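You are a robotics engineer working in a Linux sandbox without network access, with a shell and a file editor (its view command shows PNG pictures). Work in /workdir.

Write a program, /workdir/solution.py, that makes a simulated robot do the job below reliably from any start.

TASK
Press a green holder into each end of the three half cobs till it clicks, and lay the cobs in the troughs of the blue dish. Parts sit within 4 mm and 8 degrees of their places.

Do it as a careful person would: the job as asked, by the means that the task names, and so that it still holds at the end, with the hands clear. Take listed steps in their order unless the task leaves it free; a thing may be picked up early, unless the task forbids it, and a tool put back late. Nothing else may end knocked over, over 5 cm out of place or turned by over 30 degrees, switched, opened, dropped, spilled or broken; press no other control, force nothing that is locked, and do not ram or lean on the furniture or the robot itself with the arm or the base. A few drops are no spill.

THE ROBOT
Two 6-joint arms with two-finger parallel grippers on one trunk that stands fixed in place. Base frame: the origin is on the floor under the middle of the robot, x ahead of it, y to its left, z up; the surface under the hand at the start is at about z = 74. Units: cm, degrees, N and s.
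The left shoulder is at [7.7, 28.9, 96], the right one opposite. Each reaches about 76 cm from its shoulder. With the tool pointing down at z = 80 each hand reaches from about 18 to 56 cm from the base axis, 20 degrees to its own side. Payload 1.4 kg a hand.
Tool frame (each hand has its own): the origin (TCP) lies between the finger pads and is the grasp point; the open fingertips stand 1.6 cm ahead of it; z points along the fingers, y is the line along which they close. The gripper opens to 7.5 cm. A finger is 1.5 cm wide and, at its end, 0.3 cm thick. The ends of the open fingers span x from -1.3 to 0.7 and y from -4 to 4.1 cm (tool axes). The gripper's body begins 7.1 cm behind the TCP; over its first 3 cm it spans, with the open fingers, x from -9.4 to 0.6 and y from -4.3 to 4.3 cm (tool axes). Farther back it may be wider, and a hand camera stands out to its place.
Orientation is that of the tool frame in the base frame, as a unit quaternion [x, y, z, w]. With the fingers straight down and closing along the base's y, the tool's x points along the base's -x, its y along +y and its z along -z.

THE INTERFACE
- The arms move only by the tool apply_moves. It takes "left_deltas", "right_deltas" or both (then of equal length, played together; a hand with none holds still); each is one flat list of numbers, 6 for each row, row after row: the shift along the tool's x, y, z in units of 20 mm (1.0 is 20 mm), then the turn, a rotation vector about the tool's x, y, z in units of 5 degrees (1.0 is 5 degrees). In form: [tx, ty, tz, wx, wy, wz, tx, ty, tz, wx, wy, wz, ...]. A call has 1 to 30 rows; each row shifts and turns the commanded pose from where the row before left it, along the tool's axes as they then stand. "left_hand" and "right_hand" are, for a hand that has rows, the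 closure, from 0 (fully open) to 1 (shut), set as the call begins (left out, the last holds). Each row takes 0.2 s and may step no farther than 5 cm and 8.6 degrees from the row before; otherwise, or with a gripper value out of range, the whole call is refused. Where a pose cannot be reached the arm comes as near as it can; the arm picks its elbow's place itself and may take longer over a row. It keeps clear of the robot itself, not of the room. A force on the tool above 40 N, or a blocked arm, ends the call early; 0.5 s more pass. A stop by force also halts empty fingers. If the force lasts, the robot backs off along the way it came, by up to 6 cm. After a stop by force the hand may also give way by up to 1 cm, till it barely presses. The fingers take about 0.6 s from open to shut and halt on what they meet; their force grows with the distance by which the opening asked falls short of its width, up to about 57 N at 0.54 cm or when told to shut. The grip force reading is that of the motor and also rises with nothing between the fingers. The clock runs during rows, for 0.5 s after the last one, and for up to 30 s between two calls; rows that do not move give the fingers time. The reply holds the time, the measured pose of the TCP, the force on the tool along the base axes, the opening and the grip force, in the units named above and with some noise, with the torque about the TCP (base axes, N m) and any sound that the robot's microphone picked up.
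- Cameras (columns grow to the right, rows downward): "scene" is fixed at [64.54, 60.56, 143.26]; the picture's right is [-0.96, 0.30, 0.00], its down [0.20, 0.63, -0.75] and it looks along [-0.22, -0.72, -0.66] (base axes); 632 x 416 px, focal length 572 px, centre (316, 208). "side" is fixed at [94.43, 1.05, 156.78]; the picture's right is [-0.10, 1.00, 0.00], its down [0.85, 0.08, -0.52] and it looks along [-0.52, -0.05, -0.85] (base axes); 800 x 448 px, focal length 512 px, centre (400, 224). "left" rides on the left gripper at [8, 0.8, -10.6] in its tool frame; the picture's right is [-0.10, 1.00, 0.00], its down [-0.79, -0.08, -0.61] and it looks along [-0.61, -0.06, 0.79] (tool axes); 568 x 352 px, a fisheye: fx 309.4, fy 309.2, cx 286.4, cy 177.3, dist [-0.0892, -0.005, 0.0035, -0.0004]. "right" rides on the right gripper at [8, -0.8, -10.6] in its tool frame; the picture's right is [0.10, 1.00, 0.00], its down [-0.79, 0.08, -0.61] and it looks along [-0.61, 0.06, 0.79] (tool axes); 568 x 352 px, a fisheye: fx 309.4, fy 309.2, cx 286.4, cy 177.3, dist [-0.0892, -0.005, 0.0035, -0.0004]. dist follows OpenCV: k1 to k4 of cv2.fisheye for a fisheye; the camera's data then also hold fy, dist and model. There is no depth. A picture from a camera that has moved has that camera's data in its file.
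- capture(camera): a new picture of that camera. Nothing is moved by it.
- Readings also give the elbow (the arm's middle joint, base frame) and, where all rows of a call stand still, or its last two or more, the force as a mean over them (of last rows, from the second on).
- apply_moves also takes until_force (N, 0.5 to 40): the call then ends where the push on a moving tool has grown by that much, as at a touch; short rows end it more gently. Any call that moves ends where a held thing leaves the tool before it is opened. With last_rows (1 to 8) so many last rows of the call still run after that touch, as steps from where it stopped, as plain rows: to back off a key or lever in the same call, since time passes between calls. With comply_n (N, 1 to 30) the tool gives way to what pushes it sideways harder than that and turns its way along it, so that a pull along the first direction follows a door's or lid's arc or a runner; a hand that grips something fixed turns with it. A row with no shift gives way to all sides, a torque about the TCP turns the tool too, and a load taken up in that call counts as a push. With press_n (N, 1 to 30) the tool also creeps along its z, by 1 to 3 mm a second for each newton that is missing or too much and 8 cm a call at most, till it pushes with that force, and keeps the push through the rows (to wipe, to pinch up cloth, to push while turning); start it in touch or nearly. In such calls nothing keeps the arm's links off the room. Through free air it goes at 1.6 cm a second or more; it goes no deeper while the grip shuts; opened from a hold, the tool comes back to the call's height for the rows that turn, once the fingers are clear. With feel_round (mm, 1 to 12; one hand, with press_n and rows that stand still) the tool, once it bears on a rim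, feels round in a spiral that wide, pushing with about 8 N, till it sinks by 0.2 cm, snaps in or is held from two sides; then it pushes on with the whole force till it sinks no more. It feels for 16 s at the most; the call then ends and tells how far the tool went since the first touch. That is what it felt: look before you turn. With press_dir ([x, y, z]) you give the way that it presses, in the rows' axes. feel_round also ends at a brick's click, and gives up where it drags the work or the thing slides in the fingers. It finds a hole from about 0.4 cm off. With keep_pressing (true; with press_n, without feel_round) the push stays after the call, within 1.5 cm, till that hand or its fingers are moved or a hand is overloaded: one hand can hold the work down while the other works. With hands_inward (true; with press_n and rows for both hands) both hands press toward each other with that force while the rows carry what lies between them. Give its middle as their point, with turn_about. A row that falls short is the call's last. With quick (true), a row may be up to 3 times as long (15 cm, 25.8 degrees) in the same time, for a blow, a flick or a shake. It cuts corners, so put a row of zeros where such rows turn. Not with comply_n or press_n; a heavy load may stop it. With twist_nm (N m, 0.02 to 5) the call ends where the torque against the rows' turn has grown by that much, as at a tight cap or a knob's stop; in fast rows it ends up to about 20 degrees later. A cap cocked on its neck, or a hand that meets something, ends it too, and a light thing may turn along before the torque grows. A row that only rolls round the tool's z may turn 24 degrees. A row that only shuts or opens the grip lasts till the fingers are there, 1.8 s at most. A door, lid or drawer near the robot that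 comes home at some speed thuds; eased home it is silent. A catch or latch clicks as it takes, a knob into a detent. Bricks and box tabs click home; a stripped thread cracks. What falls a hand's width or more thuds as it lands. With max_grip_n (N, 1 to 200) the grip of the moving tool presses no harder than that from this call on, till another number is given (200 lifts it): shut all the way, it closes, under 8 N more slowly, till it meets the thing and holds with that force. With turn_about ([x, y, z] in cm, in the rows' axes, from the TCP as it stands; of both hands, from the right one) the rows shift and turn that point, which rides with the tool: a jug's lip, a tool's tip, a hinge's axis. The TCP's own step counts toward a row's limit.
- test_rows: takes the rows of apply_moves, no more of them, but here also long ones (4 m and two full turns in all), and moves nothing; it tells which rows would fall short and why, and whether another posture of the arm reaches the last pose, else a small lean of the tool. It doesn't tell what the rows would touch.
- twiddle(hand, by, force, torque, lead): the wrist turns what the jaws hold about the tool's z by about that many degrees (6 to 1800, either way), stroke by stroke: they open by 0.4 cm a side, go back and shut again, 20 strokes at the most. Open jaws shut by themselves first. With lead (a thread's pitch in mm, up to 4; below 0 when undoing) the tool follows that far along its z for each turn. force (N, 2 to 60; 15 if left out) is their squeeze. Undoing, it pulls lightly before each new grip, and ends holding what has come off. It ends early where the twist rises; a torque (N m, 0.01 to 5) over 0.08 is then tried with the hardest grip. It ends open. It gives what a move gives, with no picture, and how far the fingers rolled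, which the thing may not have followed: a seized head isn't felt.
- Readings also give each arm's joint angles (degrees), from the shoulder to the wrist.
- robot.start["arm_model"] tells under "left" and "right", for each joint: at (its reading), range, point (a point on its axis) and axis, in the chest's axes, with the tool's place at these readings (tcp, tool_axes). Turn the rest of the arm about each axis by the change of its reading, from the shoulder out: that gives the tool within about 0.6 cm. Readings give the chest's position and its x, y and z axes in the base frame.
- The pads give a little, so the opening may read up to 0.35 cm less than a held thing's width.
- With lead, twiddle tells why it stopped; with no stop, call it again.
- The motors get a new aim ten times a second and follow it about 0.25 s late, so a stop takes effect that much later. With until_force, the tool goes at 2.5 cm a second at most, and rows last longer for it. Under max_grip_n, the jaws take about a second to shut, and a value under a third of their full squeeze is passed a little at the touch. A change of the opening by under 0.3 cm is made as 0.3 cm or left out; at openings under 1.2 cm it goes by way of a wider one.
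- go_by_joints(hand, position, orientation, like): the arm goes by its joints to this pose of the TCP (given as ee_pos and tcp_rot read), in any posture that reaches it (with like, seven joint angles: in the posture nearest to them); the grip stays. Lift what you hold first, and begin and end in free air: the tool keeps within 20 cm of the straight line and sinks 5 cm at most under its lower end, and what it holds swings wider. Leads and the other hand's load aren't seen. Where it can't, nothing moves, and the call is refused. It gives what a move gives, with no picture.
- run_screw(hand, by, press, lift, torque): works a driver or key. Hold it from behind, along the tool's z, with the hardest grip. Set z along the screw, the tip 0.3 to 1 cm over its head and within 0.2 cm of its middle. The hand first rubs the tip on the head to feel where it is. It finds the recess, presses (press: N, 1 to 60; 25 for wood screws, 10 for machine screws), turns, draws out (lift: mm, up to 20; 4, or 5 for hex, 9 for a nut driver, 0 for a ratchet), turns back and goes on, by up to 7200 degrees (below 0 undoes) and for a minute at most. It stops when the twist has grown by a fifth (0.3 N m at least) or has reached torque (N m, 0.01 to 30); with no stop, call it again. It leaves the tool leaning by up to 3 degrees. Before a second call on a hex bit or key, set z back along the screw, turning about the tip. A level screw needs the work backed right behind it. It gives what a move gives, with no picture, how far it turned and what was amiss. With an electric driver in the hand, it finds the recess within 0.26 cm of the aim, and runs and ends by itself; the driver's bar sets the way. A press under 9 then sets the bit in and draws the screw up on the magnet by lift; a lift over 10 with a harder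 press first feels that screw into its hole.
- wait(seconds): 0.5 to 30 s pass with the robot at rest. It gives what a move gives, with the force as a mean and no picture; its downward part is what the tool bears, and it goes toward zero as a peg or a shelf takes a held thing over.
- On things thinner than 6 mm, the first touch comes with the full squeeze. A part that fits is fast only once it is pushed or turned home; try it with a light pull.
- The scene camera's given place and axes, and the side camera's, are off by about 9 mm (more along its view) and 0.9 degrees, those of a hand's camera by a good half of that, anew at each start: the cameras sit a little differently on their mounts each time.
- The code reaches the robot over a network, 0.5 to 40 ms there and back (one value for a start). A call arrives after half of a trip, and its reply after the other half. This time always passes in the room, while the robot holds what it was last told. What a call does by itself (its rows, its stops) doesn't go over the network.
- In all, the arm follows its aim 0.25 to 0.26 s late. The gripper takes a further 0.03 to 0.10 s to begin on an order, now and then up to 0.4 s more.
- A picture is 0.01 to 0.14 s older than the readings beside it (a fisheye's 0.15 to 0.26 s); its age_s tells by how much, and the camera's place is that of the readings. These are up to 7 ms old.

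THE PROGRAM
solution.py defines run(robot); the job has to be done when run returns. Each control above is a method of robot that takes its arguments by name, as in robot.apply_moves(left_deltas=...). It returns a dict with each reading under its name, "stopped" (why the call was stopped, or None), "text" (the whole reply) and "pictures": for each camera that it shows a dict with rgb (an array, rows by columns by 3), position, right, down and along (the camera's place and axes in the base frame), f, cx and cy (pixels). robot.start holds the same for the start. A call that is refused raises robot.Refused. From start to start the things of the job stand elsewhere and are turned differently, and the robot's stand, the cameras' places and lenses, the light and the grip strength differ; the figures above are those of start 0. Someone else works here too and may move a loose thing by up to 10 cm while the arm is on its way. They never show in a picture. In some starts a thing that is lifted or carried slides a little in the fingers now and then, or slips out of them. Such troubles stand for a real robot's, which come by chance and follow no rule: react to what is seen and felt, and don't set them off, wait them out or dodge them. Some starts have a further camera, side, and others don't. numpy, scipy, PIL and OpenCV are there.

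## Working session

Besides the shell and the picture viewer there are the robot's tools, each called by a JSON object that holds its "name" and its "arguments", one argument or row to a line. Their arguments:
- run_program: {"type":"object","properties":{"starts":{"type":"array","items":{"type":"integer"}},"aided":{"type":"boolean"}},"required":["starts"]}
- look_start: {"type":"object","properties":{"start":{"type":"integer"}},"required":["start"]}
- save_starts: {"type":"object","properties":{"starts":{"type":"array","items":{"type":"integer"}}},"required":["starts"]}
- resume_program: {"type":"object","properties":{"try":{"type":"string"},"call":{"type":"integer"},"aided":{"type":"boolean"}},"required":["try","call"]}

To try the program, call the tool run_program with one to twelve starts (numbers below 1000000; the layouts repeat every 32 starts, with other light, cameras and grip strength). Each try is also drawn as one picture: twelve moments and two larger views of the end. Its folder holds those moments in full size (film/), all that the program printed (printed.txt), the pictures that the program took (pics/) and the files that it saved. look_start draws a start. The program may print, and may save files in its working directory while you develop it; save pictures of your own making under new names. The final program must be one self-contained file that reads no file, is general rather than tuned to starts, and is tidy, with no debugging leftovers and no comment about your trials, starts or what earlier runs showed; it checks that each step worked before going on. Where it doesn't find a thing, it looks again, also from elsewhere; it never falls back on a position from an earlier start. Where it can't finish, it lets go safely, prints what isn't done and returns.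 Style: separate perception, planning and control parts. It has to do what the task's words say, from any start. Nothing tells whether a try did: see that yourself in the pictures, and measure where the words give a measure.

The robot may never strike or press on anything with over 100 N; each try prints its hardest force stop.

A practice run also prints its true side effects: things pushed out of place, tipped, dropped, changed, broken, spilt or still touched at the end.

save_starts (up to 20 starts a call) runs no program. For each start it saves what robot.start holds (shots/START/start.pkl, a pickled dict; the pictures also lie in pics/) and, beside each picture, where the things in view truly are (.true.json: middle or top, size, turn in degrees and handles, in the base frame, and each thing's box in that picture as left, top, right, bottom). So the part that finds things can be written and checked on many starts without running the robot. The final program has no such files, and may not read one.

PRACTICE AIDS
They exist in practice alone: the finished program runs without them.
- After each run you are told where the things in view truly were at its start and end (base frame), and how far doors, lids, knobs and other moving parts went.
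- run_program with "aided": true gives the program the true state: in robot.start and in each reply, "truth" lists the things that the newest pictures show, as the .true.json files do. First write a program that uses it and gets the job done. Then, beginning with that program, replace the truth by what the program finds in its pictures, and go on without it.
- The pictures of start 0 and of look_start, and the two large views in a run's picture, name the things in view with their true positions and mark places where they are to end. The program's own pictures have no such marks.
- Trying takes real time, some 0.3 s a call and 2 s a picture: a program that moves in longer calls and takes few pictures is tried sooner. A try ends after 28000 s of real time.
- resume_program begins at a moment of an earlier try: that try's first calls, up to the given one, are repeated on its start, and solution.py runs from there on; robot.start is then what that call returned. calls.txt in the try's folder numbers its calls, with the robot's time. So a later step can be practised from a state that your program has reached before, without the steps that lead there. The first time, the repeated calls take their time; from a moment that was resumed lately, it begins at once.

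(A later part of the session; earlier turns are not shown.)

```bash
cd /workdir && cat runs/014_start7/log.txt | cut -c1-260
```

```text
1 t0 survey
   things d10[53. -1.] c11[37.  8.] c12[56. 25.] c13[28. -4.] h14[ 38. -11.]v1.6 h15[62.  6.]v2.4 h16[63. 14.]v1.7 h17[ 37. -21.]v0.1 h18[67.  9.]v0.9 h19[ 48. -14.]v1.8 missing []
35 t53 take L c11[37.  8.] slant15/open6.6/sc3.1
   lying 36 cob m0.92   true-est [ 0.46 -0.31 -0.06] 
   held 49 cob m0.79 w4.45 [-0.11 -0.    0.71]  true-est [ 0.35 -0.22 -0.09]
50 t79 take R h14[ 38. -11.] slant10/open4.0/sc2.9
   lying 51 holder m0.93 v1.84  true-est [ 0.3  -0.37 -0.  ] 
   held 57 holder m0.98 w1.71 [0.54 0.   0.72]  true-est [ 0.49 -0.37 -0.31] other m0.95
58 t90 press L R
   held 60 cob m0.61 w4.45 [-0.09 -0.    0.67]  true-est [ 0.23 -0.47 -0.22] other m0.56
   held 61 holder m0.97 w1.71 [0.56 0.01 0.67]  true-est [ 0.62 -0.31 -0.26] other mnan
   held 64 cob m0.61 w4.45 [-0.09 -0.    0.66]  true-est [ 0.25 -0.49 -0.22] other mnan
   held 65 holder m0.98 w1.71 [0.56 0.01 0.65]  true-est [ 0.6  -0.31 -0.37] other mnan
   push 0:0.31 2:0.24 4:0.09 6:-0.03 8:-0.20 0:-0.42
   held 74 cob m0.63 w4.45 [-0.08 -0.01  0.65]  true-est [ 0.28 -0.4  -0.11] other mnan
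   held 75 holder m0.98 w1.69 [0.58 0.01 0.59]  true-est [ 0.68 -0.33 -0.49] other m1.00
   push 0:0.47 2:0.38 4:0.25 6:0.11 8:-0.00 0:-0.49
   held 84 cob m0.64 w4.45 [-0.08 -0.01  0.67]  true-est [ 0.3  -0.43 -0.14] other mnan
   held 85 holder m0.97 w1.69 [0.61 0.   0.55]  true-est [ 0.82 -0.34 -0.51] other m0.88
   push 0:0.47 2:0.38 4:0.28 6:0.16 8:0.05 0:-0.68
   held 96 cob m0.62 w4.45 [-0.08 -0.01  0.66]  true-est [ 0.36 -0.41 -0.1 ] other mnan
   held 97 holder m0.97 w1.69 [0.62 0.   0.53]  true-est [ 0.82 -0.38 -0.51] other m1.00
   push 0:0.55 2:0.47 4:0.31 6:0.18 8:0.10 0:-0.42
   held 109 cob m0.64 w4.45 [-0.08 -0.01  0.67]  true-est [ 0.38 -0.37 -0.14] other mnan
   held 110 holder m0.97 w1.69 [ 0.61 -0.    0.53]  true-est [ 0.78 -0.37 -0.5 ] other m1.00
   push 0:0.53 2:0.45 4:0.27 6:0.15 8:0.06 0:-0.59
   held 120 cob m0.60 w4.45 [-0.08 -0.01  0.67]  true-est [ 0.35 -0.4  -0.13] other mnan
   held 121 holder m0.95 w1.69 [ 0.62 -0.    0.53]  true-est [ 0.88 -0.39 -0.52] other m1.00
   push 0:0.57 2:0.46 4:0.32 6:0.17 8:0.09 0:-0.64
   push 0:0.57 2:0.46 4:0.32 6:0.17 8:0.09 0:-0.64 0:-0.65
Trouble: the holder did not click in
132 t188 recover
132 t188 press L R
   held 134 cob m0.64 w4.45 [-0.08 -0.01  0.66]  true-est [ 0.36 -0.43 -0.12] other m0.67
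   held 135 holder m0.98 w1.69 [0.55 0.01 0.66]  true-est [ 0.69 -0.38 -0.26] other mnan
   held 139 cob m0.64 w4.45 [-0.08 -0.01  0.66]  true-est [ 0.32 -0.42 -0.12] other mnan
   held 140 holder m0.98 w1.69 [0.56 0.01 0.62]  true-est [ 0.69 -0.32 -0.37] other mnan
   push 0:0.34 2:0.23 4:0.11 6:-0.03 8:-0.15 0:-0.48
   held 152 cob m0.69 w4.45 [-0.09 -0.01  0.66]  true-est [ 0.32 -0.33 -0.09] other mnan
   held 153 holder m0.97 w1.69 [0.59 0.01 0.57]  true-est [ 0.71 -0.26 -0.4 ] other m1.00
   push 0:0.53 2:0.40 4:0.27 6:0.16 8:0.02 0:-0.55
   held 161 cob m0.66 w4.45 [-0.09 -0.01  0.66]  true-est [ 0.38 -0.39 -0.06] other mnan
   held 162 holder m0.95 w1.69 [0.61 0.01 0.55]  true-est [ 0.8  -0.27 -0.42] other m0.88
   push 0:0.51 2:0.43 4:0.32 6:0.18 8:0.07 0:-0.58
   held 171 cob m0.63 w4.45 [-0.09 -0.01  0.66]  true-est [ 0.32 -0.3  -0.03] other mnan
   held 172 holder m0.95 w1.69 [0.61 0.01 0.54]  true-est [ 0.74 -0.29 -0.44] other m1.00
   push 0:0.57 2:0.46 4:0.34 6:0.18 8:0.06 0:-0.37
   held 182 cob m0.66 w4.45 [-0.09 -0.01  0.64]  true-est [ 0.32 -0.34 -0.1 ] other mnan
   held 183 holder m0.93 w1.69 [0.61 0.01 0.53]  true-est [ 0.76 -0.31 -0.49] other m0.88
   ! 195 heard: snap
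   push 0:0.41 2:0.48 4:1.14 6:1.62 8:1.61 10:1.52 12:1.48 14:1.80 0:2.32
199 t276 take R h19[ 48. -14.] slant0/open4.0/sc2.4
   lying 200 holder m0.98 v3.54  true-est [ 0.33 -0.43  0.01] 
   held 211 holder m1.00 w1.71 [ 0.59 -0.    0.63]  true-est [ 0.54 -0.48 -0.35] other m1.00
212 t293 press L R
   held 215 cob m0.78 w4.45 [-0.1  -0.    0.71]  true-est [ 0.23 -0.31  0.05] other mnan
   held 216 holder m0.77 w1.69 [ 0.66 -0.01  0.52]  true-est [ 0.2   0.14 -0.  ] other mnan
   held 222 cob m0.78 w4.45 [-0.1  -0.    0.69]  true-est [ 0.23 -0.32  0.03] other mnan
   held 223 holder m0.81 w1.69 [ 0.75 -0.02  0.37]  true-est [-0.33  0.21 -0.08] other m0.82
   push 0:0.66 2:0.57 4:0.54 6:0.44 8:0.33 0:-0.40
   held 233 cob m0.79 w4.45 [-0.1  -0.    0.71]  true-est [ 0.33 -0.28  0.03] other mnan
   held 234 holder m0.78 w1.69 [ 0.78 -0.03  0.32]  true-est [-0.19  0.23  0.01] other m1.00
   push 0:0.63 2:0.67 4:0.59 6:0.48 8:0.37 0:-0.52
   held 244 cob m0.78 w4.45 [-0.1  -0.    0.71]  true-est [ 0.34 -0.25  0.05] other mnan
   held 245 holder m0.79 w1.69 [ 0.8  -0.03  0.29]  true-est [-0.35  0.25 -0.06] other m0.92
   push 0:0.65 2:0.65 4:0.61 6:0.52 8:0.41 0:-0.58
   held 255 cob m0.77 w4.45 [-0.1 -0.   0.7]  true-est [ 0.26 -0.26  0.02] other mnan
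   held 256 holder m0.78 w1.69 [ 0.81 -0.03  0.27]  true-est [-0.36  0.28 -0.02] other m0.92
   push 0:0.57 2:0.68 4:0.64 6:0.55 8:0.43 0:-0.47
   held 267 cob m0.80 w4.45 [-0.1   0.    0.69]  true-est [ 0.29 -0.26 -0.03] other mnan
   held 268 holder m0.79 w1.69 [ 0.83 -0.03  0.23]  true-est [-0.37  0.35 -0.06] other m0.92
   push 0:0.73 2:0.74 4:0.64 6:0.62 8:0.50 0:-0.52
   held 280 cob m0.77 w4.45 [-0.09  0.    0.68]  true-est [ 0.29 -0.31 -0.01] other mnan
   held 281 holder m0.83 w1.69 [ 0.83 -0.03  0.23]  true-est [-0.38  0.37 -0.07] other m0.83
   push 0:0.57 2:0.74 4:0.73 6:0.63 8:0.51 0:-0.52
   push 0:0.57 2:0.74 4:0.73 6:0.63 8:0.51 0:-0.52 0:-0.52
Trouble: the holder did not click in
294 t394 recover
294 t394 press L R
   held 296 cob m0.77 w4.45 [-0.1  -0.    0.67]  true-est [ 0.28 -0.32 -0.04] other mnan
   held 297 holder m0.74 w1.69 [ 0.72 -0.03  0.4 ]  true-est [ 0.05  0.29 -0.32] other mnan
   held 301 cob m0.77 w4.45 [-0.1  -0.    0.68]  true-est [ 0.3  -0.31 -0.03] other mnan
   held 302 holder m0.71 w1.69 [ 0.69 -0.04  0.45]  true-est [-0.01  0.21 -0.29] other m0.45
   push 0:0.45 2:0.58 4:0.53 6:0.43 8:0.31 0:-0.67
   held 313 cob m0.74 w4.45 [-0.1  -0.01  0.68]  true-est [ 0.26 -0.29 -0.04] other mnan
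   held 314 holder m0.71 w1.69 [ 0.72 -0.04  0.41]  true-est [-0.04  0.24 -0.23] other m0.69
   push 0:0.65 2:0.65 4:0.64 6:0.53 8:0.41 0:-0.51
   held 324 cob m0.77 w4.45 [-0.1  -0.01  0.7 ]  true-est [ 0.38 -0.2  -0.09] other mnan
   held 325 holder m0.75 w1.69 [ 0.69 -0.04  0.44]  true-est [ 0.05  0.26 -0.28] other m0.69
   push 0:0.62 2:0.73 4:0.72 6:0.60 8:0.50 0:-0.39
   held 336 cob m0.78 w4.45 [-0.1  -0.    0.69]  true-est [ 0.29 -0.36 -0.02] other mnan
   held 337 holder m0.75 w1.69 [ 0.68 -0.03  0.46]  true-est [ 0.03  0.25 -0.34] other m0.50
   push 0:0.60 2:0.64 4:0.59 6:0.48 8:0.38 0:-0.57
   held 348 cob m0.78 w4.45 [-0.1  -0.01  0.71]  true-est [ 0.31 -0.31 -0.09] other mnan
   held 349 holder m0.73 w1.69 [ 0.67 -0.03  0.49]  true-est [-0.01  0.16 -0.24] other m0.58
   push 0:0.58 2:0.66 4:0.65 6:0.52 8:0.40 0:-0.55
   held 358 cob m0.80 w4.45 [-0.1  -0.01  0.7 ]  true-est [ 0.27 -0.29  0.01] other mnan
   held 359 holder m0.79 w1.69 [ 0.65 -0.04  0.5 ]  true-est [-0.02  0.23 -0.33] other m0.58
   push 0:0.56 2:0.59 4:0.53 6:0.41 8:0.29 0:-0.48
   push 0:0.56 2:0.59 4:0.53 6:0.41 8:0.29 0:-0.48 0:-0.49
Trouble: the holder did not click in
370 t484 recover
370 t484 press L R
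   held 373 cob m0.67 w4.45 [-0.08 -0.01  0.65]  true-est [ 0.31 -0.35 -0.06] other mnan
   held 374 holder m0.77 w1.69 [ 0.75 -0.04  0.25]  true-est [ 0.03  0.38 -0.36] other mnan
   held 380 cob m0.66 w4.45 [-0.08 -0.01  0.65]  true-est [ 0.32 -0.34 -0.05] other mnan
   held 381 holder m0.78 w1.69 [ 0.75 -0.04  0.31]  true-est [-0.16  0.33 -0.26] other m0.82
   push 0:0.59 2:0.61 4:0.53 6:0.40 8:0.30 0:-0.48
   held 393 cob m0.66 w4.45 [-0.09 -0.01  0.67]  true-est [ 0.26 -0.32  0.06] other mnan
   held 394 holder m0.84 w1.69 [ 0.71 -0.04  0.37]  true-est [-0.07  0.2  -0.27] other m1.00
   push 0:0.52 2:0.60 4:0.52 6:0.39 8:0.28 0:-0.35
   held 405 cob m0.64 w4.45 [-0.09 -0.01  0.66]  true-est [ 0.24 -0.29 -0.03] other mnan
   held 406 holder m0.78 w1.69 [ 0.74 -0.04  0.33]  true-est [-0.13  0.25 -0.31] other m0.92
   push 0:0.61 2:0.67 4:0.55 6:0.46 8:0.36 0:-0.42
   held 415 cob m0.63 w4.45 [-0.09 -0.    0.66]  true-est [ 0.32 -0.37 -0.01] other mnan
   held 416 holder m0.83 w1.69 [ 0.74 -0.04  0.34]  true-est [-0.17  0.16 -0.35] other m0.92
   push 0:0.48 2:0.62 4:0.57 6:0.43 8:0.33 0:-0.51
   held 425 cob m0.63 w4.45 [-0.09 -0.    0.66]  true-est [ 0.25 -0.33  0.04] other mnan
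   held 426 holder m0.81 w1.69 [ 0.72 -0.03  0.36]  true-est [-0.09  0.13 -0.34] other m1.00
   ! 437 heard: snap
   push 0:0.58 2:1.16 4:1.39 6:1.91 8:1.93 10:1.88 12:2.27 0:2.61
441 t576 lay L
   lying 442 dish m0.97   true-est [ 0.36 -0.43 -0.04] 
   held 443 cob m0.89 w4.45 [-0.06  0.01  0.6 ]  true-est [ 0.53 -0.28 -0.15]
   lying 455 cob m0.93   true-est [ 0.44 -0.33 -0.12] misfit 0.42 0.4
456 t596 take R c11[48.  3.] slant22/open6.6/sc2.4
   lying 458 cob m0.95   true-est [ 0.5  -0.24 -0.14] misfit 0.44 0.3
   held 467 cob m0.73 w4.45 [-0.19 -0.02  0.9 ]  true-est [ 0.4  -0.14 -0.15]
468 t614 lay R
   lying 469 dish m1.00   true-est [ 0.48 -0.33 -0.03] 
   held 470 cob m0.70 w4.45 [-0.18 -0.03  0.89]  true-est [ 0.49 -0.12 -0.07]
   lying 484 cob m1.00   true-est [ 0.41 -0.41 -0.1 ] misfit 0.53 1.6
485 t633 take R c11[47.  3.] slant22/open6.6/sc2.3
   lying 486 cob m0.93   true-est [ 0.34 -0.53 -0.08] misfit 0.48 0.9
   held 496 cob m0.58 w4.47 [ 0.06 -0.01  0.81]  true-est [ 0.4  -0.18 -0.2 ]
497 t646 lay R
   lying 498 dish m1.00   true-est [ 0.51 -0.34 -0.03] 
   held 499 cob m0.54 w4.47 [ 0.07 -0.02  0.81]  true-est [ 0.44 -0.14 -0.13]
   lying 513 cob m0.88   true-est [ 0.46 -0.32 -0.2 ] misfit 0.54 2.3
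514 t665 take R c11[48.  3.] slant22/open6.6/sc2.8
   lying 515 cob m0.88   true-est [ 0.33 -0.46 -0.16] misfit 0.52 1.6
   held 527 cob m0.45 w4.45 [-0.02 -0.02  0.59]  true-est [ 0.5  -0.13 -0.29]
528 t681 lay R
528 t681 set_aside R
528 t681 carry R
   held 529 cob m0.48 w4.45 [-0.01 -0.02  0.59]  true-est [ 0.59 -0.16 -0.41]
   lying 543 cob m0.78   true-est [ 0.42 -0.38  0.05] misfit 10.87 9.6
544 t700 take R c11[40. 11.] slant22/open6.6/sc2.8
   lying 545 cob m0.97   true-est [ 0.43 -0.4   0.04] misfit 10.89 9.1
   held 553 cob m0.50 w4.47 [-0.17 -0.02  0.41]  true-est [ 0.59 -0.17 -0.3 ]
554 t712 lay R
554 t712 set_aside R
554 t712 carry R
   held 555 cob m0.54 w4.47 [-0.15 -0.02  0.35]  true-est [ 0.61 -0.08 -0.29]
   lying 569 cob m0.74   true-est [ 0.39 -0.37  0.05] misfit 11.12 9.2
570 t731 take R c11[40. 11.] slant22/open6.6/sc2.8
   lying 571 cob m0.97   true-est [ 0.39 -0.46  0.04] misfit 11.19 8.9
   held 580 cob m0.42 w4.47 [-0.02 -0.01  0.48]  true-est [ 0.63 -0.16 -0.33]
581 t744 lay R
581 t744 set_aside R
581 t744 carry R
   held 582 cob m0.53 w4.47 [ 0.   -0.02  0.41]  true-est [ 0.65 -0.08 -0.37]
   lying 596 cob m0.80   true-est [ 0.47 -0.36  0.05] misfit 10.89 9.9
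597 t763 take R c11[40. 11.] slant22/open6.6/sc2.8
   lying 598 cob m0.99   true-est [ 0.46 -0.39  0.04] misfit 10.90 9.1
   held 608 cob m0.47 w4.45 [ 0.03 -0.01  0.57]  true-est [ 0.51 -0.1  -0.37]
609 t777 lay R
609 t777 set_aside R
609 t777 carry R
   held 610 cob m0.50 w4.45 [ 0.04 -0.02  0.53]  true-est [ 0.69 -0.07 -0.29]
   lying 624 cob m0.78   true-est [ 0.46 -0.38  0.05] misfit 10.96 9.4
625 t795 take R c11[40. 11.] slant22/open6.6/sc2.8
   lying 626 cob m1.00   true-est [ 0.41 -0.42  0.04] misfit 10.96 8.7
   held 639 cob m0.46 w4.47 [-0.24 -0.01  0.42]  true-est [ 0.65 -0.09 -0.22]
640 t813 lay R
640 t813 set_aside R
640 t813 carry R
   held 641 cob m0.52 w4.47 [-0.22 -0.02  0.35]  true-est [ 0.74 -0.02 -0.25]
   lying 654 cob m0.74   true-est [ 0.46 -0.34  0.05] misfit 11.02 9.6
655 t830 take R c11[40. 11.] slant22/open6.6/sc2.8
   lying 656 cob m0.99   true-est [ 0.48 -0.4   0.04] misfit 11.08 9.1
   held 666 cob m0.49 w4.47 [-0.08 -0.01  0.53]  true-est [ 0.67 -0.11 -0.26]
667 t844 lay R
667 t844 set_aside R
667 t844 carry R
   held 668 cob m0.51 w4.47 [-0.07 -0.01  0.48]  true-est [ 0.66 -0.04 -0.3 ]
   lying 681 cob m0.70   true-est [ 0.52 -0.29  0.05] misfit 10.95 9.1
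682 t862 take R c11[40. 11.] slant22/open6.6/sc2.8
   lying 683 cob m1.00   true-est [ 0.47 -0.35  0.04] misfit 10.96 8.7
   held 693 cob m0.48 w4.45 [-0.08 -0.01  0.58]  true-est [ 0.6  -0.03 -0.31]
694 t876 lay R
694 t876 set_aside R
694 t876 carry R
   held 695 cob m0.50 w4.45 [-0.06 -0.01  0.52]  true-est [ 0.75 -0.06 -0.37]
   lying 708 cob m0.81   true-est [ 0.5  -0.3   0.05] misfit 11.01 9.2
709 t894 take R c11[40. 11.] slant22/open6.6/sc2.8
   lying 710 cob m1.00   true-est [ 0.44 -0.37  0.04] misfit 11.03 8.8
   held 722 cob m0.48 w4.45 [ 0.03 -0.    0.64]  true-est [ 0.71 -0.14 -0.23]
723 t910 lay R
   lying 724 dish m1.00   true-est [ 0.63 -0.23 -0.01] 
   held 725 cob m0.45 w4.45 [ 0.04 -0.01  0.57]  true-est [ 0.58 -0.07 -0.22]
   lying 739 cob m0.75   true-est [ 0.66 -0.17 -0.31] misfit 0.61 3.2
740 t928 take R c11[48.  3.] slant22/open6.6/sc2.8
   lying 741 cob m0.85   true-est [ 0.46 -0.4  -0.25] misfit 0.70 2.3
   held 752 cob m0.49 w4.47 [ 0.18 -0.03  0.67]  true-est [ 0.55 -0.1  -0.33]
753 t944 lay R
   lying 754 dish m1.00   true-est [ 0.6  -0.29 -0.01] 
   held 755 cob m0.44 w4.47 [ 0.18 -0.04  0.64]  true-est [ 0.61 -0.03 -0.37]
   lying 768 cob m0.54   true-est [ 0.7  -0.05 -0.44] misfit 0.73 4.2
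769 t960 take R c11[47.  3.] slant22/open6.6/sc2.8
   lying 770 cob m0.76   true-est [ 0.43 -0.36 -0.31] misfit 0.54 3.1
   held 780 cob m0.45 w4.45 [ 0.09 -0.02  0.47]  true-est [ 0.63 -0.05 -0.41]
781 t975 lay R
781 t975 set_aside R
781 t975 carry R
   held 782 cob m0.48 w4.45 [ 0.1  -0.03  0.46]  true-est [ 0.77  0.03 -0.38]
   lying 796 cob m0.70   true-est [ 0.53 -0.24  0.05] misfit 10.98 10.2
797 t995 take R c11[40. 11.] slant22/open6.6/sc2.8
   lying 798 cob m0.96   true-est [ 0.51 -0.3   0.05] misfit 11.02 9.6
   held 809 cob m0.44 w4.45 [ 0.06 -0.02  0.42]  true-est [ 0.74 -0.04 -0.35]
810 t1010 lay R
810 t1010 set_aside R
810 t1010 carry R
   held 811 cob m0.48 w4.45 [ 0.08 -0.03  0.32]  true-est [ 0.86  0.05 -0.4 ]
   lying 825 cob m0.74   true-est [ 0.55 -0.23  0.05] misfit 11.14 9.9
826 t1030 take R c11[40. 11.] slant22/open6.6/sc2.8
   lying 827 cob m0.97   true-est [ 0.5  -0.3   0.04] misfit 11.16 9.4
   held 838 cob m0.41 w4.47 [-0.04 -0.02  0.29]  true-est [ 0.68  0.01 -0.39]
839 t1045 lay R
839 t1045 set_aside R
839 t1045 carry R
   held 840 cob m0.46 w4.47 [-0.02 -0.03  0.19]  true-est [ 0.81  0.04 -0.32]
   lying 854 cob m0.71   true-est [ 0.5  -0.23  0.05] misfit 11.13 9.5
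855 t1064 take R c11[40. 12.] slant22/open6.6/sc2.8
   lying 856 cob m0.95   true-est [ 0.49 -0.29  0.04] misfit 11.17 9.0
   held 864 cob m0.42 w4.47 [-0.04 -0.02  0.33]  true-est [ 0.72  0.04 -0.39]
865 t1076 lay R
865 t1076 set_aside R
865 t1076 carry R
   held 866 cob m0.49 w4.47 [-0.01 -0.03  0.25]  true-est [ 0.87  0.07 -0.38]
   lying 879 cob m0.65   true-est [ 0.52 -0.22  0.05] misfit 11.08 9.8
880 t1094 take R c11[40. 12.] slant22/open6.6/sc2.8
   lying 882 cob m0.95   true-est [ 0.51 -0.32  0.05] misfit 11.15 9.2
   held 894 cob m0.42 w4.47 [ 0.11 -0.02  0.38]  true-est [ 0.7   0.04 -0.35]
895 t1112 lay R
895 t1112 set_aside R
895 t1112 carry R
   held 896 cob m0.50 w4.47 [ 0.13 -0.03  0.29]  true-est [ 0.78  0.04 -0.4 ]
   lying 910 cob m0.72   true-est [ 0.47 -0.36  0.05] misfit 11.04 9.7
911 t1132 take R c11[40. 11.] slant22/open6.6/sc2.8
   lying 912 cob m0.95   true-est [ 0.48 -0.38  0.05] misfit 11.06 9.1
   held 923 cob m0.43 w4.47 [-0.11 -0.02  0.36]  true-est [ 0.7  -0.03 -0.37]
924 t1147 lay R
924 t1147 set_aside R
924 t1147 carry R
   held 925 cob m0.44 w4.47 [-0.09 -0.02  0.29]  true-est [ 0.8   0.02 -0.38]
   lying 939 cob m0.71   true-est [ 0.48 -0.24  0.05] misfit 11.11 9.5
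940 t1167 take R c11[40. 12.] slant22/open6.6/sc2.8
   lying 941 cob m0.93   true-est [ 0.47 -0.28  0.04] misfit 11.14 8.9
   held 951 cob m0.41 w4.45 [ 0.06 -0.02  0.51]  true-est [ 0.7  -0.05 -0.34]
952 t1181 lay R
952 t1181 set_aside R
952 t1181 carry R
   held 953 cob m0.48 w4.45 [ 0.08 -0.03  0.43]  true-est [ 0.73  0.04 -0.37]
   lying 967 cob m0.68   true-est [ 0.47 -0.27  0.05] misfit 10.99 9.7
968 t1200 take R c11[40. 11.] slant22/open6.6/sc2.8
   lying 969 cob m0.97   true-est [ 0.45 -0.31  0.05] misfit 11.01 9.1
   held 980 cob m0.42 w4.47 [-0.05 -0.01  0.3 ]  true-est [ 0.69 -0.08 -0.3 ]
981 t1216 lay R
981 t1216 set_aside R
981 t1216 carry R
   held 982 cob m0.41 w4.47 [-0.05 -0.03  0.21]  true-est [ 0.76 -0.01 -0.37]
   lying 996 cob m0.72   true-est [ 0.52 -0.25  0.05] misfit 11.00 9.4
997 t1235 take R c11[40. 11.] slant22/open6.6/sc2.8
   lying 998 cob m0.97   true-est [ 0.49 -0.3   0.05] misfit 11.01 8.9
   held 1008 cob m0.43 w4.47 [-0.02 -0.01  0.43]  true-est [ 0.66 -0.04 -0.39]
1009 t1249 lay R
1009 t1249 set_aside R
1009 t1249 carry R
   held 1010 cob m0.44 w4.47 [-0.01 -0.02  0.35]  true-est [ 0.68  0.12 -0.4 ]
   lying 1024 cob m0.77   true-est [ 0.42 -0.33  0.05] misfit 11.04 9.7
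1025 t1268 take R c11[40. 11.] slant22/open6.6/sc2.8
   lying 1026 cob m0.97   true-est [ 0.48 -0.31  0.05] misfit 11.06 9.0
   held 1036 cob m0.41 w4.45 [-0.01 -0.02  0.48]  true-est [ 0.71  0.01 -0.42]
1037 t1282 lay R
1037 t1282 set_aside R
1037 t1282 carry R
   held 1038 cob m0.43 w4.45 [ 0.   -0.02  0.41]  true-est [ 0.77  0.05 -0.38]
   lying 1052 cob m0.71   true-est [ 0.42 -0.33  0.05] misfit 11.13 9.3
1053 t1301 take R c11[40. 11.] slant22/open6.6/sc2.8
   lying 1054 cob m0.96   true-est [ 0.41 -0.35  0.05] misfit 11.14 8.6
   held 1062 cob m0.43 w4.47 [-0.15 -0.02  0.34]  true-est [ 0.74  0.01 -0.44]
1063 t1314 lay R
1063 t1314 set_aside R
1063 t1314 carry R
   held 1064 cob m0.49 w4.47 [-0.14 -0.03  0.25]  true-est [ 0.78  0.08 -0.44]
   lying 1077 cob m0.79   true-est [ 0.47 -0.32  0.05] misfit 10.93 9.5
1078 t1332 take R c11[40. 11.] slant22/open6.6/sc2.8
   lying 1079 cob m0.99   true-est [ 0.47 -0.32  0.05] misfit 10.93 8.9
   held 1089 cob m0.44 w4.47 [-0.02 -0.02  0.35]  true-est [ 0.58 -0.03 -0.35]
1090 t1346 lay R
1090 t1346 set_aside R
1090 t1346 carry R
   held 1091 cob m0.46 w4.47 [-0.01 -0.03  0.28]  true-est [ 0.76  0.01 -0.43]
   lying 1105 cob m0.76   true-est [ 0.46 -0.28  0.05] misfit 11.06 9.3
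1106 t1365 take R c11[40. 11.] slant22/open6.6/sc2.8
   lying 1107 cob m0.96   true-est [ 0.4  -0.38  0.05] misfit 11.09 8.8
   held 1116 cob m0.42 w4.47 [-0.04 -0.02  0.38]  true-est [ 0.64  0.03 -0.39]
1117 t1378 lay R
1117 t1378 set_aside R
1117 t1378 carry R
   held 1118 cob m0.42 w4.47 [-0.03 -0.02  0.32]  true-est [ 0.73  0.02 -0.39]
   lying 1131 cob m0.75   true-est [ 0.46 -0.28  0.05] misfit 11.14 8.9
1132 t1396 take R c11[40. 11.] slant22/open6.6/sc2.8
   lying 1133 cob m0.96   true-est [ 0.44 -0.32  0.04] misfit 11.15 8.6
   held 1143 cob m0.42 w4.45 [ 0.06 -0.02  0.44]  true-est [ 0.7   0.06 -0.32]
1144 t1410 lay R
1144 t1410 set_aside R
1144 t1410 carry R
   held 1145 cob m0.45 w4.45 [ 0.08 -0.03  0.35]  true-est [ 0.69  0.02 -0.45]
   lying 1159 cob m0.69   true-est [ 0.49 -0.32  0.05] misfit 11.21 9.1
1160 t1429 take R c11[40. 12.] slant22/open6.6/sc2.8
   lying 1161 cob m0.99   true-est [ 0.49 -0.33  0.05] misfit 11.23 8.9
   held 1171 cob m0.41 w4.45 [ 0.01 -0.02  0.48]  true-est [ 0.59 -0.02 -0.43]
1172 t1444 lay R
1172 t1444 set_aside R
1172 t1444 carry R
   held 1173 cob m0.48 w4.45 [ 0.02 -0.02  0.43]  true-est [ 0.67  0.08 -0.36]
   lying 1187 cob m0.70   true-est [ 0.51 -0.26  0.05] misfit 10.89 9.9
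1188 t1463 take R c11[40. 11.] slant22/open6.6/sc2.8
   lying 1189 cob m0.96   true-est [ 0.47 -0.32  0.05] misfit 10.90 9.4
   held 1202 cob m0.43 w4.45 [ 0.08 -0.01  0.57]  true-est [ 0.65 -0.02 -0.35]
1203 t1481 lay R
1203 t1481 set_aside R
1203 t1481 carry R
   held 1204 cob m0.49 w4.45 [ 0.11 -0.03  0.46]  true-est [ 0.74  0.09 -0.41]
   lying 1218 cob m0.73   true-est [ 0.52 -0.25  0.05] misfit 11.11 9.2
1219 t1500 take R c11[40. 12.] slant22/open6.6/sc2.8
   lying 1220 cob m0.95   true-est [ 0.49 -0.34  0.05] misfit 11.17 9.2
   held 1233 cob m0.41 w4.47 [-0.2  -0.02  0.25]  true-est [ 0.69  0.09 -0.34]
1234 t1517 lay R
1234 t1517 set_aside R
1234 t1517 carry R
   held 1235 cob m0.51 w4.47 [-0.19 -0.02  0.18]  true-est [ 0.77  0.06 -0.43]
   lying 1249 cob m0.72   true-est [ 0.47 -0.27  0.04] misfit 11.08 9.3
1250 t1536 take R c11[40. 11.] slant22/open6.6/sc2.8
   lying 1251 cob m0.97   true-est [ 0.44 -0.34  0.04] misfit 11.11 9.2
   held 1262 cob m0.42 w4.47 [ 0.06 -0.02  0.33]  true-est [ 0.63  0.04 -0.39]
1263 t1551 lay R
1263 t1551 set_aside R
1263 t1551 carry R
   held 1264 cob m0.45 w4.47 [ 0.07 -0.02  0.28]  true-est [ 0.67  0.1  -0.44]
   lying 1278 cob m0.68   true-est [ 0.39 -0.3   0.05] misfit 11.12 9.5
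1279 t1570 take R c11[40. 12.] slant22/open6.6/sc2.8
   lying 1280 cob m0.96   true-est [ 0.42 -0.34  0.05] misfit 11.16 8.9
   held 1293 cob m0.46 w4.45 [-0.03 -0.01  0.55]  true-est [ 0.65 -0.02 -0.3 ]
1294 t1588 lay R
1294 t1588 set_aside R
1294 t1588 carry R
   held 1295 cob m0.48 w4.45 [-0.02 -0.02  0.47]  true-est [ 0.74  0.01 -0.44]
   lying 1308 cob m0.74   true-est [ 0.44 -0.25  0.05] misfit 11.04 9.1
1309 t1606 take R c11[40. 11.] slant22/open6.6/sc2.8
   lying 1310 cob m0.95   true-est [ 0.4  -0.33  0.05] misfit 11.07 8.9
   held 1319 cob m0.44 w4.45 [ 0.04 -0.01  0.42]  true-est [ 0.71 -0.01 -0.33]
1320 t1619 lay R
1320 t1619 set_aside R
1320 t1619 carry R
   held 1321 cob m0.47 w4.45 [ 0.05 -0.02  0.34]  true-est [ 0.77  0.08 -0.46]
   lying 1335 cob m0.77   true-est [ 0.5  -0.23  0.05] misfit 11.07 9.5
1336 t1639 take R c11[40. 11.] slant22/open6.6/sc2.8
   lying 1337 cob m0.95   true-est [ 0.46 -0.27  0.05] misfit 11.07 8.9
   ! 1344 stopped in row 6 (right hand): the held thing left the tool; the commanded pose is now the measured one
Trouble: stopped in row 6 (right hand): the held thing left the tool; the commanded pose is now the measured one
1345 t1650 recover
1346 t1652 hunt
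   things d10[53. -1.] c12[55. 25.] c13[28. -5.] h15[62.  6.]v19.3 h16[63. 14.]v6.8 h17[ 37. -21.]v0.3 h18[67.  9.]v1.7 c11[40. 11.] missing []
1350 t1652 take R c11[40. 11.] slant30/open6.6/sc2.5
   lying 1351 cob m0.97   true-est [ 0.58 -0.16  0.04] misfit 11.20 9.5
   held 1358 cob m0.50 w4.47 [-0.12  0.    0.9 ]  true-est [ 0.52 -0.1  -0.05]
1359 t1664 lay R
   lying 1360 dish m1.00   true-est [ 0.54 -0.19  0.03] 
   held 1361 cob m0.54 w4.47 [ 0.06 -0.02  0.46]  true-est [ 0.6   0.09 -0.24]
   lying 1372 cob m0.55   true-est [ 0.63 -0.01 -0.37] misfit 0.68 2.4
Trouble: a cob is not where it was
1373 t1680 recover
1373 t1680 hunt
   things d10[53. -1.] c12[55. 25.] c13[28. -5.] h15[62.  6.]v20.9 h16[63. 14.]v7.5 h17[ 37. -21.]v0.4 h18[67.  9.]v2.5 c11[48.  3.] missing []
1377 t1680 take R c11[48.  3.] slant30/open6.6/sc2.4
   lying 1378 cob m1.00   true-est [ 0.44 -0.28 -0.07] misfit 0.62 3.6
   held 1384 cob m0.52 w4.45 [ 0.05 -0.02  0.57]  true-est [ 0.61  0.02 -0.22]
1385 t1691 lay R
1385 t1691 set_aside R
1385 t1691 carry R
   held 1386 cob m0.59 w4.45 [ 0.05 -0.03  0.59]  true-est [ 0.71  0.09 -0.28]
   lying 1397 cob m0.77   true-est [ 0.46 -0.28  0.05] misfit 10.96 9.9
1398 t1708 take R c11[40. 11.] slant30/open6.6/sc2.5
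   lying 1399 cob m1.00   true-est [ 0.53 -0.23  0.05] misfit 10.97 9.5
   held 1408 cob m0.46 w4.47 [-0.04 -0.02  0.53]  true-est [ 0.76  0.06 -0.24]
1409 t1720 lay R
1409 t1720 set_aside R
1409 t1720 carry R
   held 1410 cob m0.57 w4.47 [-0.04 -0.03  0.5 ]  true-est [ 0.8   0.12 -0.22]
   lying 1420 cob m0.76   true-est [ 0.46 -0.34  0.05] misfit 10.93 9.9
1421 t1735 take R c11[40. 11.] slant30/open6.6/sc2.5
   lying 1422 cob m0.97   true-est [ 0.44 -0.32  0.04] misfit 10.90 9.4
   held 1434 cob m0.43 w4.47 [ 0.04 -0.02  0.48]  true-est [ 0.78  0.1  -0.25]
1435 t1751 lay R
1435 t1751 set_aside R
1435 t1751 carry R
   held 1436 cob m0.58 w4.47 [ 0.04 -0.03  0.44]  true-est [ 0.8   0.13 -0.25]
   lying 1445 cob m0.90   true-est [ 0.49 -0.21  0.05] misfit 10.98 9.2
1446 t1765 take R c11[40. 11.] slant30/open6.6/sc2.5
   lying 1447 cob m0.97   true-est [ 0.46 -0.25  0.05] misfit 11.00 9.2
   held 1457 cob m0.47 w4.47 [ 0.03 -0.02  0.5 ]  true-est [ 0.75  0.08 -0.23]
1458 t1779 lay R
1458 t1779 set_aside R
1458 t1779 carry R
   held 1459 cob m0.58 w4.47 [ 0.03 -0.03  0.47]  true-est [ 0.75  0.13 -0.25]
   lying 1469 cob m0.80   true-est [ 0.51 -0.25  0.05] misfit 10.96 9.8
1470 t1793 take R c11[40. 11.] slant30/open6.6/sc2.5
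   lying 1471 cob m0.97   true-est [ 0.51 -0.23  0.04] misfit 10.95 9.2
   held 1480 cob m0.43 w4.47 [-0.01 -0.02  0.51]  true-est [ 0.73  0.07 -0.25]
1481 t1806 lay R
1481 t1806 set_aside R
1481 t1806 carry R
   held 1482 cob m0.60 w4.42 [ 0.3  -0.02  0.95]  true-est [ 0.72  0.08 -0.38]
   lying 1493 cob m0.82   true-est [ 0.51 -0.26  0.05] misfit 10.98 10.0
1494 t1822 take R c11[40. 11.] slant30/open6.6/sc2.5
   lying 1495 cob m0.97   true-est [ 0.46 -0.29  0.04] misfit 10.97 9.6
   held 1506 cob m0.48 w4.47 [ 0.14 -0.02  0.5 ]  true-est [ 0.73  0.06 -0.28]
1507 t1837 lay R
1507 t1837 set_aside R
1507 t1837 carry R
   held 1508 cob m0.59 w4.47 [ 0.13 -0.03  0.48]  true-est [ 0.83  0.11 -0.28]
   lying 1519 cob m0.84   true-est [ 0.52 -0.21  0.05] misfit 10.94 9.0
1520 t1852 take R c11[40. 11.] slant30/open6.6/sc2.5
   lying 1521 cob m0.97   true-est [ 0.51 -0.21  0.05] misfit 10.93 8.9
   held 1527 cob m0.47 w4.47 [-0.01 -0.02  0.55]  true-est [ 0.76  0.15 -0.27]
1528 t1862 lay R
1528 t1862 set_aside R
1528 t1862 carry R
   held 1529 cob m0.53 w4.47 [ 0.01 -0.02  0.5 ]  true-est [ 0.73  0.2  -0.32]
   lying 1540 cob m0.79   true-est [ 0.53 -0.22  0.05] misfit 10.88 9.8
Not done: only 0 of 3 cobs are in their troughs.
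```

```bash
cd /workdir && cat tools/mock.py
```

```text
"""Rough stand-in for the simulator: finds coding errors and planning dead ends."""
import os
os.environ['OMP_NUM_THREADS']=os.environ['OPENBLAS_NUM_THREADS']='1'
from lib import *
load(('p4_act',),globals());import lib;[globals().pop(k,0) for k in()]
load(('p1_model','p2_see','p3_plan','p4_act'),globals());cv2.setNumThreads(1)
from truth import things as truth_things
KIND={'corn dish':DISH,'half corn cob':COB,'corn holder':HOLDER}
class Refused(Exception): pass
def dense(P,n=4):
    h=ConvexHull(P+np.random.default_rng(0).normal(size=P.shape)*1e-6);e={tuple(sorted((s[i],s[(i+1)%3]))) for s in h.simplices for i in range(3)};e=np.array([x for x in e if np.linalg.norm(P[x[0]]-P[x[1]])>3] or [(0,0)])
    return np.r_[P,np.concatenate([P[e[:,0]]*t+P[e[:,1]]*(1-t) for t in np.arange(1,n)/n])]
DENSE={k:dense(k.outline) for k in(DISH,COB,HOLDER)};SPH=FACES[:26]
class Mock:
    Refused=Refused
    def __init__(s,n,trouble=0):
        r=s.r=np.random.default_rng(n);s.trouble=trouble;st=pickle.load(open(f'/workdir/shots/{n%32}/start.pkl','rb'));tr=truth_things(n%32);s.st=st;s.arms={};s.aim={};s.fr={};s.mount={};s.cam={}
        for name,side in(('left',1),('right',-1)):
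            U=lambda v:Unknown(v,0)
            a=s.arms[name]=Arm(name,U(shift(6,30*side,96)@from_step(r.normal(size=6)*ROOT_SPREAD*.6)),U(r.normal(size=6)*ZERO_SPREAD*.8),U(np.zeros(6)))
            a.readings=s.aim[name]=solve_joints(a.nominal_root,read_pose(st,a));s.fr[name]=np.zeros(6);a.bend=np.zeros(6)
            s.mount[name]=inverse(read_pose(st,a))@camera_pose(st['pictures'][name]);s.cam[name]=s.mount[name]@from_step(r.normal(size=6)*MOUNT_SPREAD*.7)
        for c in st['pictures']:
            if c not in s.cam: s.cam[c]=camera_pose(st['pictures'][c])@from_step(r.normal(size=6)*STAND_SPREAD*.7)
        s.things=[]
        for t in tr:
            if t['name'] in KIND:
                k=KIND[t['name']];T=shift(*t['centre'][:2],TABLE+k.half_size[2])@rot(Z,(t['yaw']+180*(k is HOLDER))*DEG);s.things.append(Thing(k,Unknown(T@shift(-1.1) if k is HOLDER else T,0)))
        assert len(s.things)==10,len(s.things)
        s.dish=[t for t in s.things if t.kind is DISH][0];D=s.dish.place()[:2,3]
        L=[t for t in tr if t['name']=='leaflet' and np.linalg.norm(t['centre'][:2]-D)<35]
        s.leaf=shift(*L[0]['centre'][:2],74)@rot(Z,L[0]['yaw']*DEG)@shift(y=-9.65) if L else shift(z=-1.05)@s.dish.place()@shift(y=13.5)
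        s.leaf=s.leaf@rot(X,-30*DEG);s.ink=np.c_[r.uniform(-19,19,150),np.zeros(150),r.uniform(2,28,150)]
        s.calls=s.pics=s.t=0;s.gap={};s.snap=r.uniform(12,24);s.depth=0;s.notes=[];s.start=s.reply();s.start['pictures']={c:s.render(c) for c in st['pictures']}
    def tool(s,a): return a.tool(a.joints()-a.bend)
    def place(s,t): return t.pose.value if t.arm is None else s.tool(t.arm)@t.pose.value
    def reply(s,text='',stopped=None):
        d=dict(stopped=stopped,text=text,time=s.t)
        for n,a in s.arms.items():
            T=link_frames(a.nominal_root,a.readings)[-1];d[n+'_ee_pos']=T[:3,3];d[n+'_tcp_rot']=Rotation.from_matrix(T[:3,:3]).as_quat();d[n+'_opening']=a.opening
        return d
    def render(s,c):
        data=dict(s.st['pictures'][c]);h,w=data['rgb'].shape[:2];data['rgb']=np.full((8,8,3),100);p=Picture(c,data)
        if c in s.arms:
            a=s.arms[c];p.pose=s.tool(a)@s.cam[c];N=link_frames(a.nominal_root,a.readings)[-1]@s.mount[c]
            data.update(position=N[:3,3],right=N[:3,0],down=N[:3,1],along=N[:3,2])
        else: p.pose=s.cam[c]
        im=np.full((h*2,w*2,3),(170,165,160),np.uint8);items=[(300,transform(s.leaf,x+grid((-1,1),[0],(-.6,.6))),(60,60,60)) for x in s.ink]
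        for t in s.things:
            for k,l in t.parts():
                T=s.place(t)@l;d=np.linalg.norm(T[:3,3]-p.pose[:3,3])
                items.append((250 if k is DISH else d,transform(T,DENSE[k]),{DISH:(40,70,130),COB:(200,160,40),HOLDER:(25,90,35)}[k]))
                if k is HOLDER and not l[:3,3].any(): items.append((np.linalg.norm(T[:3,:3]@[3,0,0]+T[:3,3]-p.pose[:3,3])+.1,transform(T,lathe([(1.75,.12),(4,.12)],6)),(90,90,90)))
        for n,a in s.arms.items():
            B=a.bodies(a.joints()-a.bend)
            if n==c:
                for sd in(-1,1): items.append((12,transform(s.tool(a)@shift(y=sd*a.opening/2)@np.diag([1.,sd,1,1]),FINGERTIP.outline),(20,20,20)))
            else:
                for so,T in B:
                    b=transform(T,so.balls);items.append((np.linalg.norm(b[:,:3].mean(0)-p.pose[:3,3]),(b[:,None,:3]+SPH*b[:,None,3:]*.9).reshape(-1,3),(20,20,20)))
        for _,P,col in sorted(items,key=lambda x:-x[0]):
            q=transform(inverse(p.pose),P);q=q[q[:,2]>.3*np.linalg.norm(q,axis=1)]
            if len(q)>2: cv2.fillConvexPoly(im,cv2.convexHull((((p.project(q)+.5)*2-.5)*8).clip(-1e5,1e5).round().astype(np.int32)),col,8,3)
        data['rgb']=np.clip(cv2.GaussianBlur(cv2.resize(im,(w,h),interpolation=cv2.INTER_AREA),None,.6)+s.r.normal(size=(h,w,3))*2,0,255).astype(np.uint8);return data
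    def capture(s,camera): s.pics+=1;return dict(pictures={camera:s.render(camera)},stopped=None,text='')
    def pose_arm(s,a,F=np.zeros(3)):
        q=s.aim[a.name]-s.fr[a.name]
        for _ in range(6):
            fr=a.frames(q+a.zero.value);pt=(fr[-1]@(a.load.pose.value if a.load else shift(*TIP)))[:3,3]
            g=joint_torques(fr,pt,F+UP*(a.load.kind.weight if a.load else 0))/STIFFNESS;q=s.aim[a.name]-s.fr[a.name]-g
        a.readings=q;a.bend=FLEX_SHARE*joint_torques(fr,pt,F)/STIFFNESS;return abs(g).max()
    def pin(s,C,H):
        R=[inverse(s.place(C.load)@socket(e))@s.place(H.load)@shift(PIN_TIP) for e in(-1,1)];k=int(np.argmin([np.linalg.norm(r[:3,3]-[COLLAR,0,0]) for r in R]))
        return 2*k-1,R[k][0,3]-COLLAR,np.hypot(*R[k][1:3,3]),np.degrees(np.arccos(min(R[k][0,0],1)))
    def physics(s):
        out='';A=list(s.arms.values());K={a.load.kind:a for a in A if a.load};s.force=0
        if len(K)==2 and (s.depth>0 or getattr(s,'near',False)):
            C,H=K[COB],K[HOLDER];e,d,lat,ang=s.pin(C,H);ax=(s.place(C.load)@socket(e))[:3,0]
            if s.depth<=0: s.hit=lat<.3 and ang<10;s.entry=(lat,ang)
            lo,hi=max(0,getattr(s,'F',0)-5),getattr(s,'F',0)+5
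            for _ in range(10):
                F=(lo+hi)/2;lag=max(s.pose_arm(C,-F*ax),s.pose_arm(H,F*ax));d=s.pin(C,H)[1]
                lim=min(.6+1.6*F/s.snap,2.25) if s.hit else 0
                if d>max(lim,2.25 if s.depth>9 else 0): lo=F
                else: hi=F
            s.force=s.F=F
            if s.hit and d>2.19 and s.depth<9: out='heard: snap\n';s.depth=10;s.end=e;s.notes.append('snap%.2f/%.0f'%s.entry)
            elif s.depth<9: s.depth=max(d,0)
            if lag>.5: s.notes.append('BLOCKED')
        else:
            s.F=0
            for a in A: s.pose_arm(a)
        if len(K)==2: e,d,lat,ang=s.pin(K[COB],K[HOLDER]);s.near=-1<d<3 and lat<2
        for a in A:
            if a.opening<.1 and not a.load:
                for t in s.things:
                    if t.kind is HOLDER and t.arm is None:
                        tip=lambda:(s.tool(a)@shift(*TIP))[:3,3];l=inverse(t.place())@np.r_[tip(),1]
                        if getattr(a,'drags',None) is t or (abs(l[0])<2 and abs(l[1])<1 and l[2]<1):
                            for F in np.arange(0,10,.1):
                                s.pose_arm(a,-F*UP)
                                if tip()[2]>TABLE+1.9: break
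                            if F>1 and getattr(a,'drags',None) is t: t.pose.value=shift(*(tip()-a.was)[:2])@t.pose.value
                            a.drags=t if F>1 else None;a.was=tip()
        return out
    def drop(s,a):
        t=a.load;T=s.place(t);a.load=t.arm=None
        if s.depth>9 and t.kind is HOLDER:
            c=[b.load for b in s.arms.values() if b.load][0];c.holders[s.end]=socket(s.end)@rot(X,np.pi/2);s.things.remove(t)
        else:
            l=inverse(s.dish.place())@T;t.pose.value=shift(*T[:2,3],TABLE+t.kind.half_size[2])@rot(Z,heading(T))
            if abs(l[0,3])<7 and abs(l[1,3])<11 and t.kind is COB: t.pose.value=s.dish.place()@shift(l[0,3])@min(TROUGHS,key=lambda u:abs(u[1,3]-l[1,3]))@rot(Z,np.pi*(l[0,0]<0))
            h=(T-t.pose.value)[2,3]
            if h>.6: s.notes.append('DROP%.1f'%h)
        s.depth=0;s.near=False
    def hand(s,a,c):
        w=7.5*(1-c)
        if a.load and w>2*a.load.kind.half_size[1]: s.drop(a)
        if not a.load and w<a.opening:
            for t in s.things:
                if t.kind is DISH or t.arm: continue
                L=inverse(s.tool(a))@t.place();l=inverse(L)@[0,0,1,1];r=t.kind.half_size[1]
                if abs(l[0])<t.kind.half_size[0]+.3 and abs(l[2])<r+.3 and abs(L[1,3])<a.opening/2-r+.3 and w<2*r:
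                    s.notes.append('%s%s%.2f'%(a.name[0].upper(),t.kind.name[0],abs(L[1,3])));Scene.attach(type('F',(),dict(filter=type('G',(),dict(loosen=lambda *a:0))))(),t,a);a.opening=4.47 if t.kind is COB else 1.68
        if not a.load: a.opening=w
    def watch(s):
        A=list(s.arms.values());B=[a.bodies(a.joints()-a.bend) for a in A]
        def note(k,v):
            if v<s.gap.get(k,(9,))[0]: s.gap[k]=(round(float(v),2),s.doing)
        note('arms',clearance(balls_of(B[0]),B[1]))
        for a,b in zip(A,B):
            bl=balls_of(b);note('table',(bl[:,2]-bl[:,3]).min()-TABLE);note('leaf',clearance(bl,[(box((-21,21),(0,9),(0,30)),s.leaf)]))
            if not getattr(a,'drags',None) and a.opening>.1: [note(k.name,clearance(bl,[x for t in s.things if t.arm is None and t.kind is k for x in t.bodies()])) for k in(DISH,COB,HOLDER)]
            if a.load: note('load',clearance(balls_of(a.load.bodies(s.place(a.load))),[x for t in s.things if t.arm is None and t.kind is not DISH for x in t.bodies()]))
    def apply_moves(s,**k):
        s.calls+=1;text='';rows={n:np.reshape(k[n+'_deltas'],(-1,6)) for n in s.arms if n+'_deltas' in k};N={len(r) for r in rows.values()};assert len(N)==1;N=N.pop();assert 1<=N<=30
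        for n,r in rows.items():
            assert np.linalg.norm(r[:,:3],axis=1).max()<=2.5 and np.linalg.norm(r[:,3:],axis=1).max()<=1.72
            if n+'_hand' in k: assert 0<=k[n+'_hand']<=1;s.hand(s.arms[n],k[n+'_hand'])
        for i in range(N):
            if not any(r[i].any() for r in rows.values()) and 0<i: s.t+=.2;continue
            for n,r in rows.items():
                a=s.arms[n];q=solve_joints(a.nominal_root,link_frames(a.nominal_root,s.aim[n])[-1]@from_step(r[i]*ROW_UNITS))
                if np.minimum(q-JOINT_LOW,JOINT_HIGH-q).min()<-2*DEG: s.notes.append('RANGE')
                lim=np.radians([.15,.2,.2,.3,.2,.3]);s.fr[n]=np.clip(s.fr[n]+q-s.aim[n],-lim,lim);s.aim[n]=q
            text+=s.physics();s.watch();s.t+=.2
            for a in s.arms.values():
                if a.load and s.trouble and not s.near and s.place(a.load)[2,3]>TABLE+5 and s.r.random()<.002:
                    s.drop(a);a.opening=0;s.physics()
                    for n in rows: s.aim[n]=s.arms[n].readings
                    return s.reply('','the held thing left the tool')
        s.t+=.5
        if s.trouble and N>10 and s.pics>18 and s.r.random()<.04:
            L=[t for t in s.things if t.arm is None and t.kind is not DISH and not t.holders]
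            for _ in range(20 if L else 0):
                t=L[s.r.integers(len(L))];T=shift(*s.r.uniform(-7,7,2))@t.place()@rot(Z,s.r.normal()*.5);l=inverse(s.dish.place())@T
                if clearance(balls_of(t.bodies(T)),[b for u in s.things if u is not t for b in u.bodies()])>.5 and abs(l[0,3])<26 and -22<l[1,3]<8: t.pose.value=T;s.notes.append('MOVED');break
        return s.reply(text)
    near=False;doing=''
def trial(n,trouble=0,verbose=False):
    import traceback,io,contextlib
    m=Mock(n,trouble);t0=time.time();log=[];job=Job(m)
    for name in('take','press','lay','drag','set_aside','hunt','relay'):
        def wrap(f,name):
            def g(*a,**k):
                log.append(name[:2]);t=time.time();m.doing=name[:2]+str(m.calls)
                try: return f(*a,**k)
                finally:
                    if verbose: print(name,m.calls,m.pics,'%.1fs'%(time.time()-t),m.notes[-1:],flush=True)
            return g
        setattr(job,name,wrap(getattr(job,name),name))
    buf=io.StringIO()
    try:
        with contextlib.redirect_stdout(sys.stdout if verbose else buf): job.run()
    except Exception: traceback.print_exc()
    ok=[(len(t.holders),round(float(min(np.linalg.norm((t.place()-m.dish.place()@u)[:3,3]) for u in TROUGHS)),2)) for t in m.things if t.kind is COB]
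    good=all(a==2 and b<.4 for a,b in ok);T=[l.replace('Trouble: ','') for l in buf.getvalue().split('\n') if l and l!='Done.']
    print(n,'OK' if good else 'FAIL %s'%ok,'calls',m.calls,'pics',m.pics,'t %.0f cpu %.0f'%(m.t,time.time()-t0),{k:log.count(k) for k in('re','dr','se','hu') if k in log},{k:v for k,v in m.gap.items() if v[0]<(.5 if k in('arms','leaf') else 0)},[x for x in m.notes if x.isupper() or x[0]=='D'][:6],{x:T.count(x) for x in T},flush=True)
    if verbose: print(m.notes,m.gap)
    return m,job
if __name__=='__main__':
    tr=int('-t' in sys.argv)
    for n in [int(a) for a in sys.argv[1:] if a.isdigit()]: trial(n,tr,'-v' in sys.argv)
```

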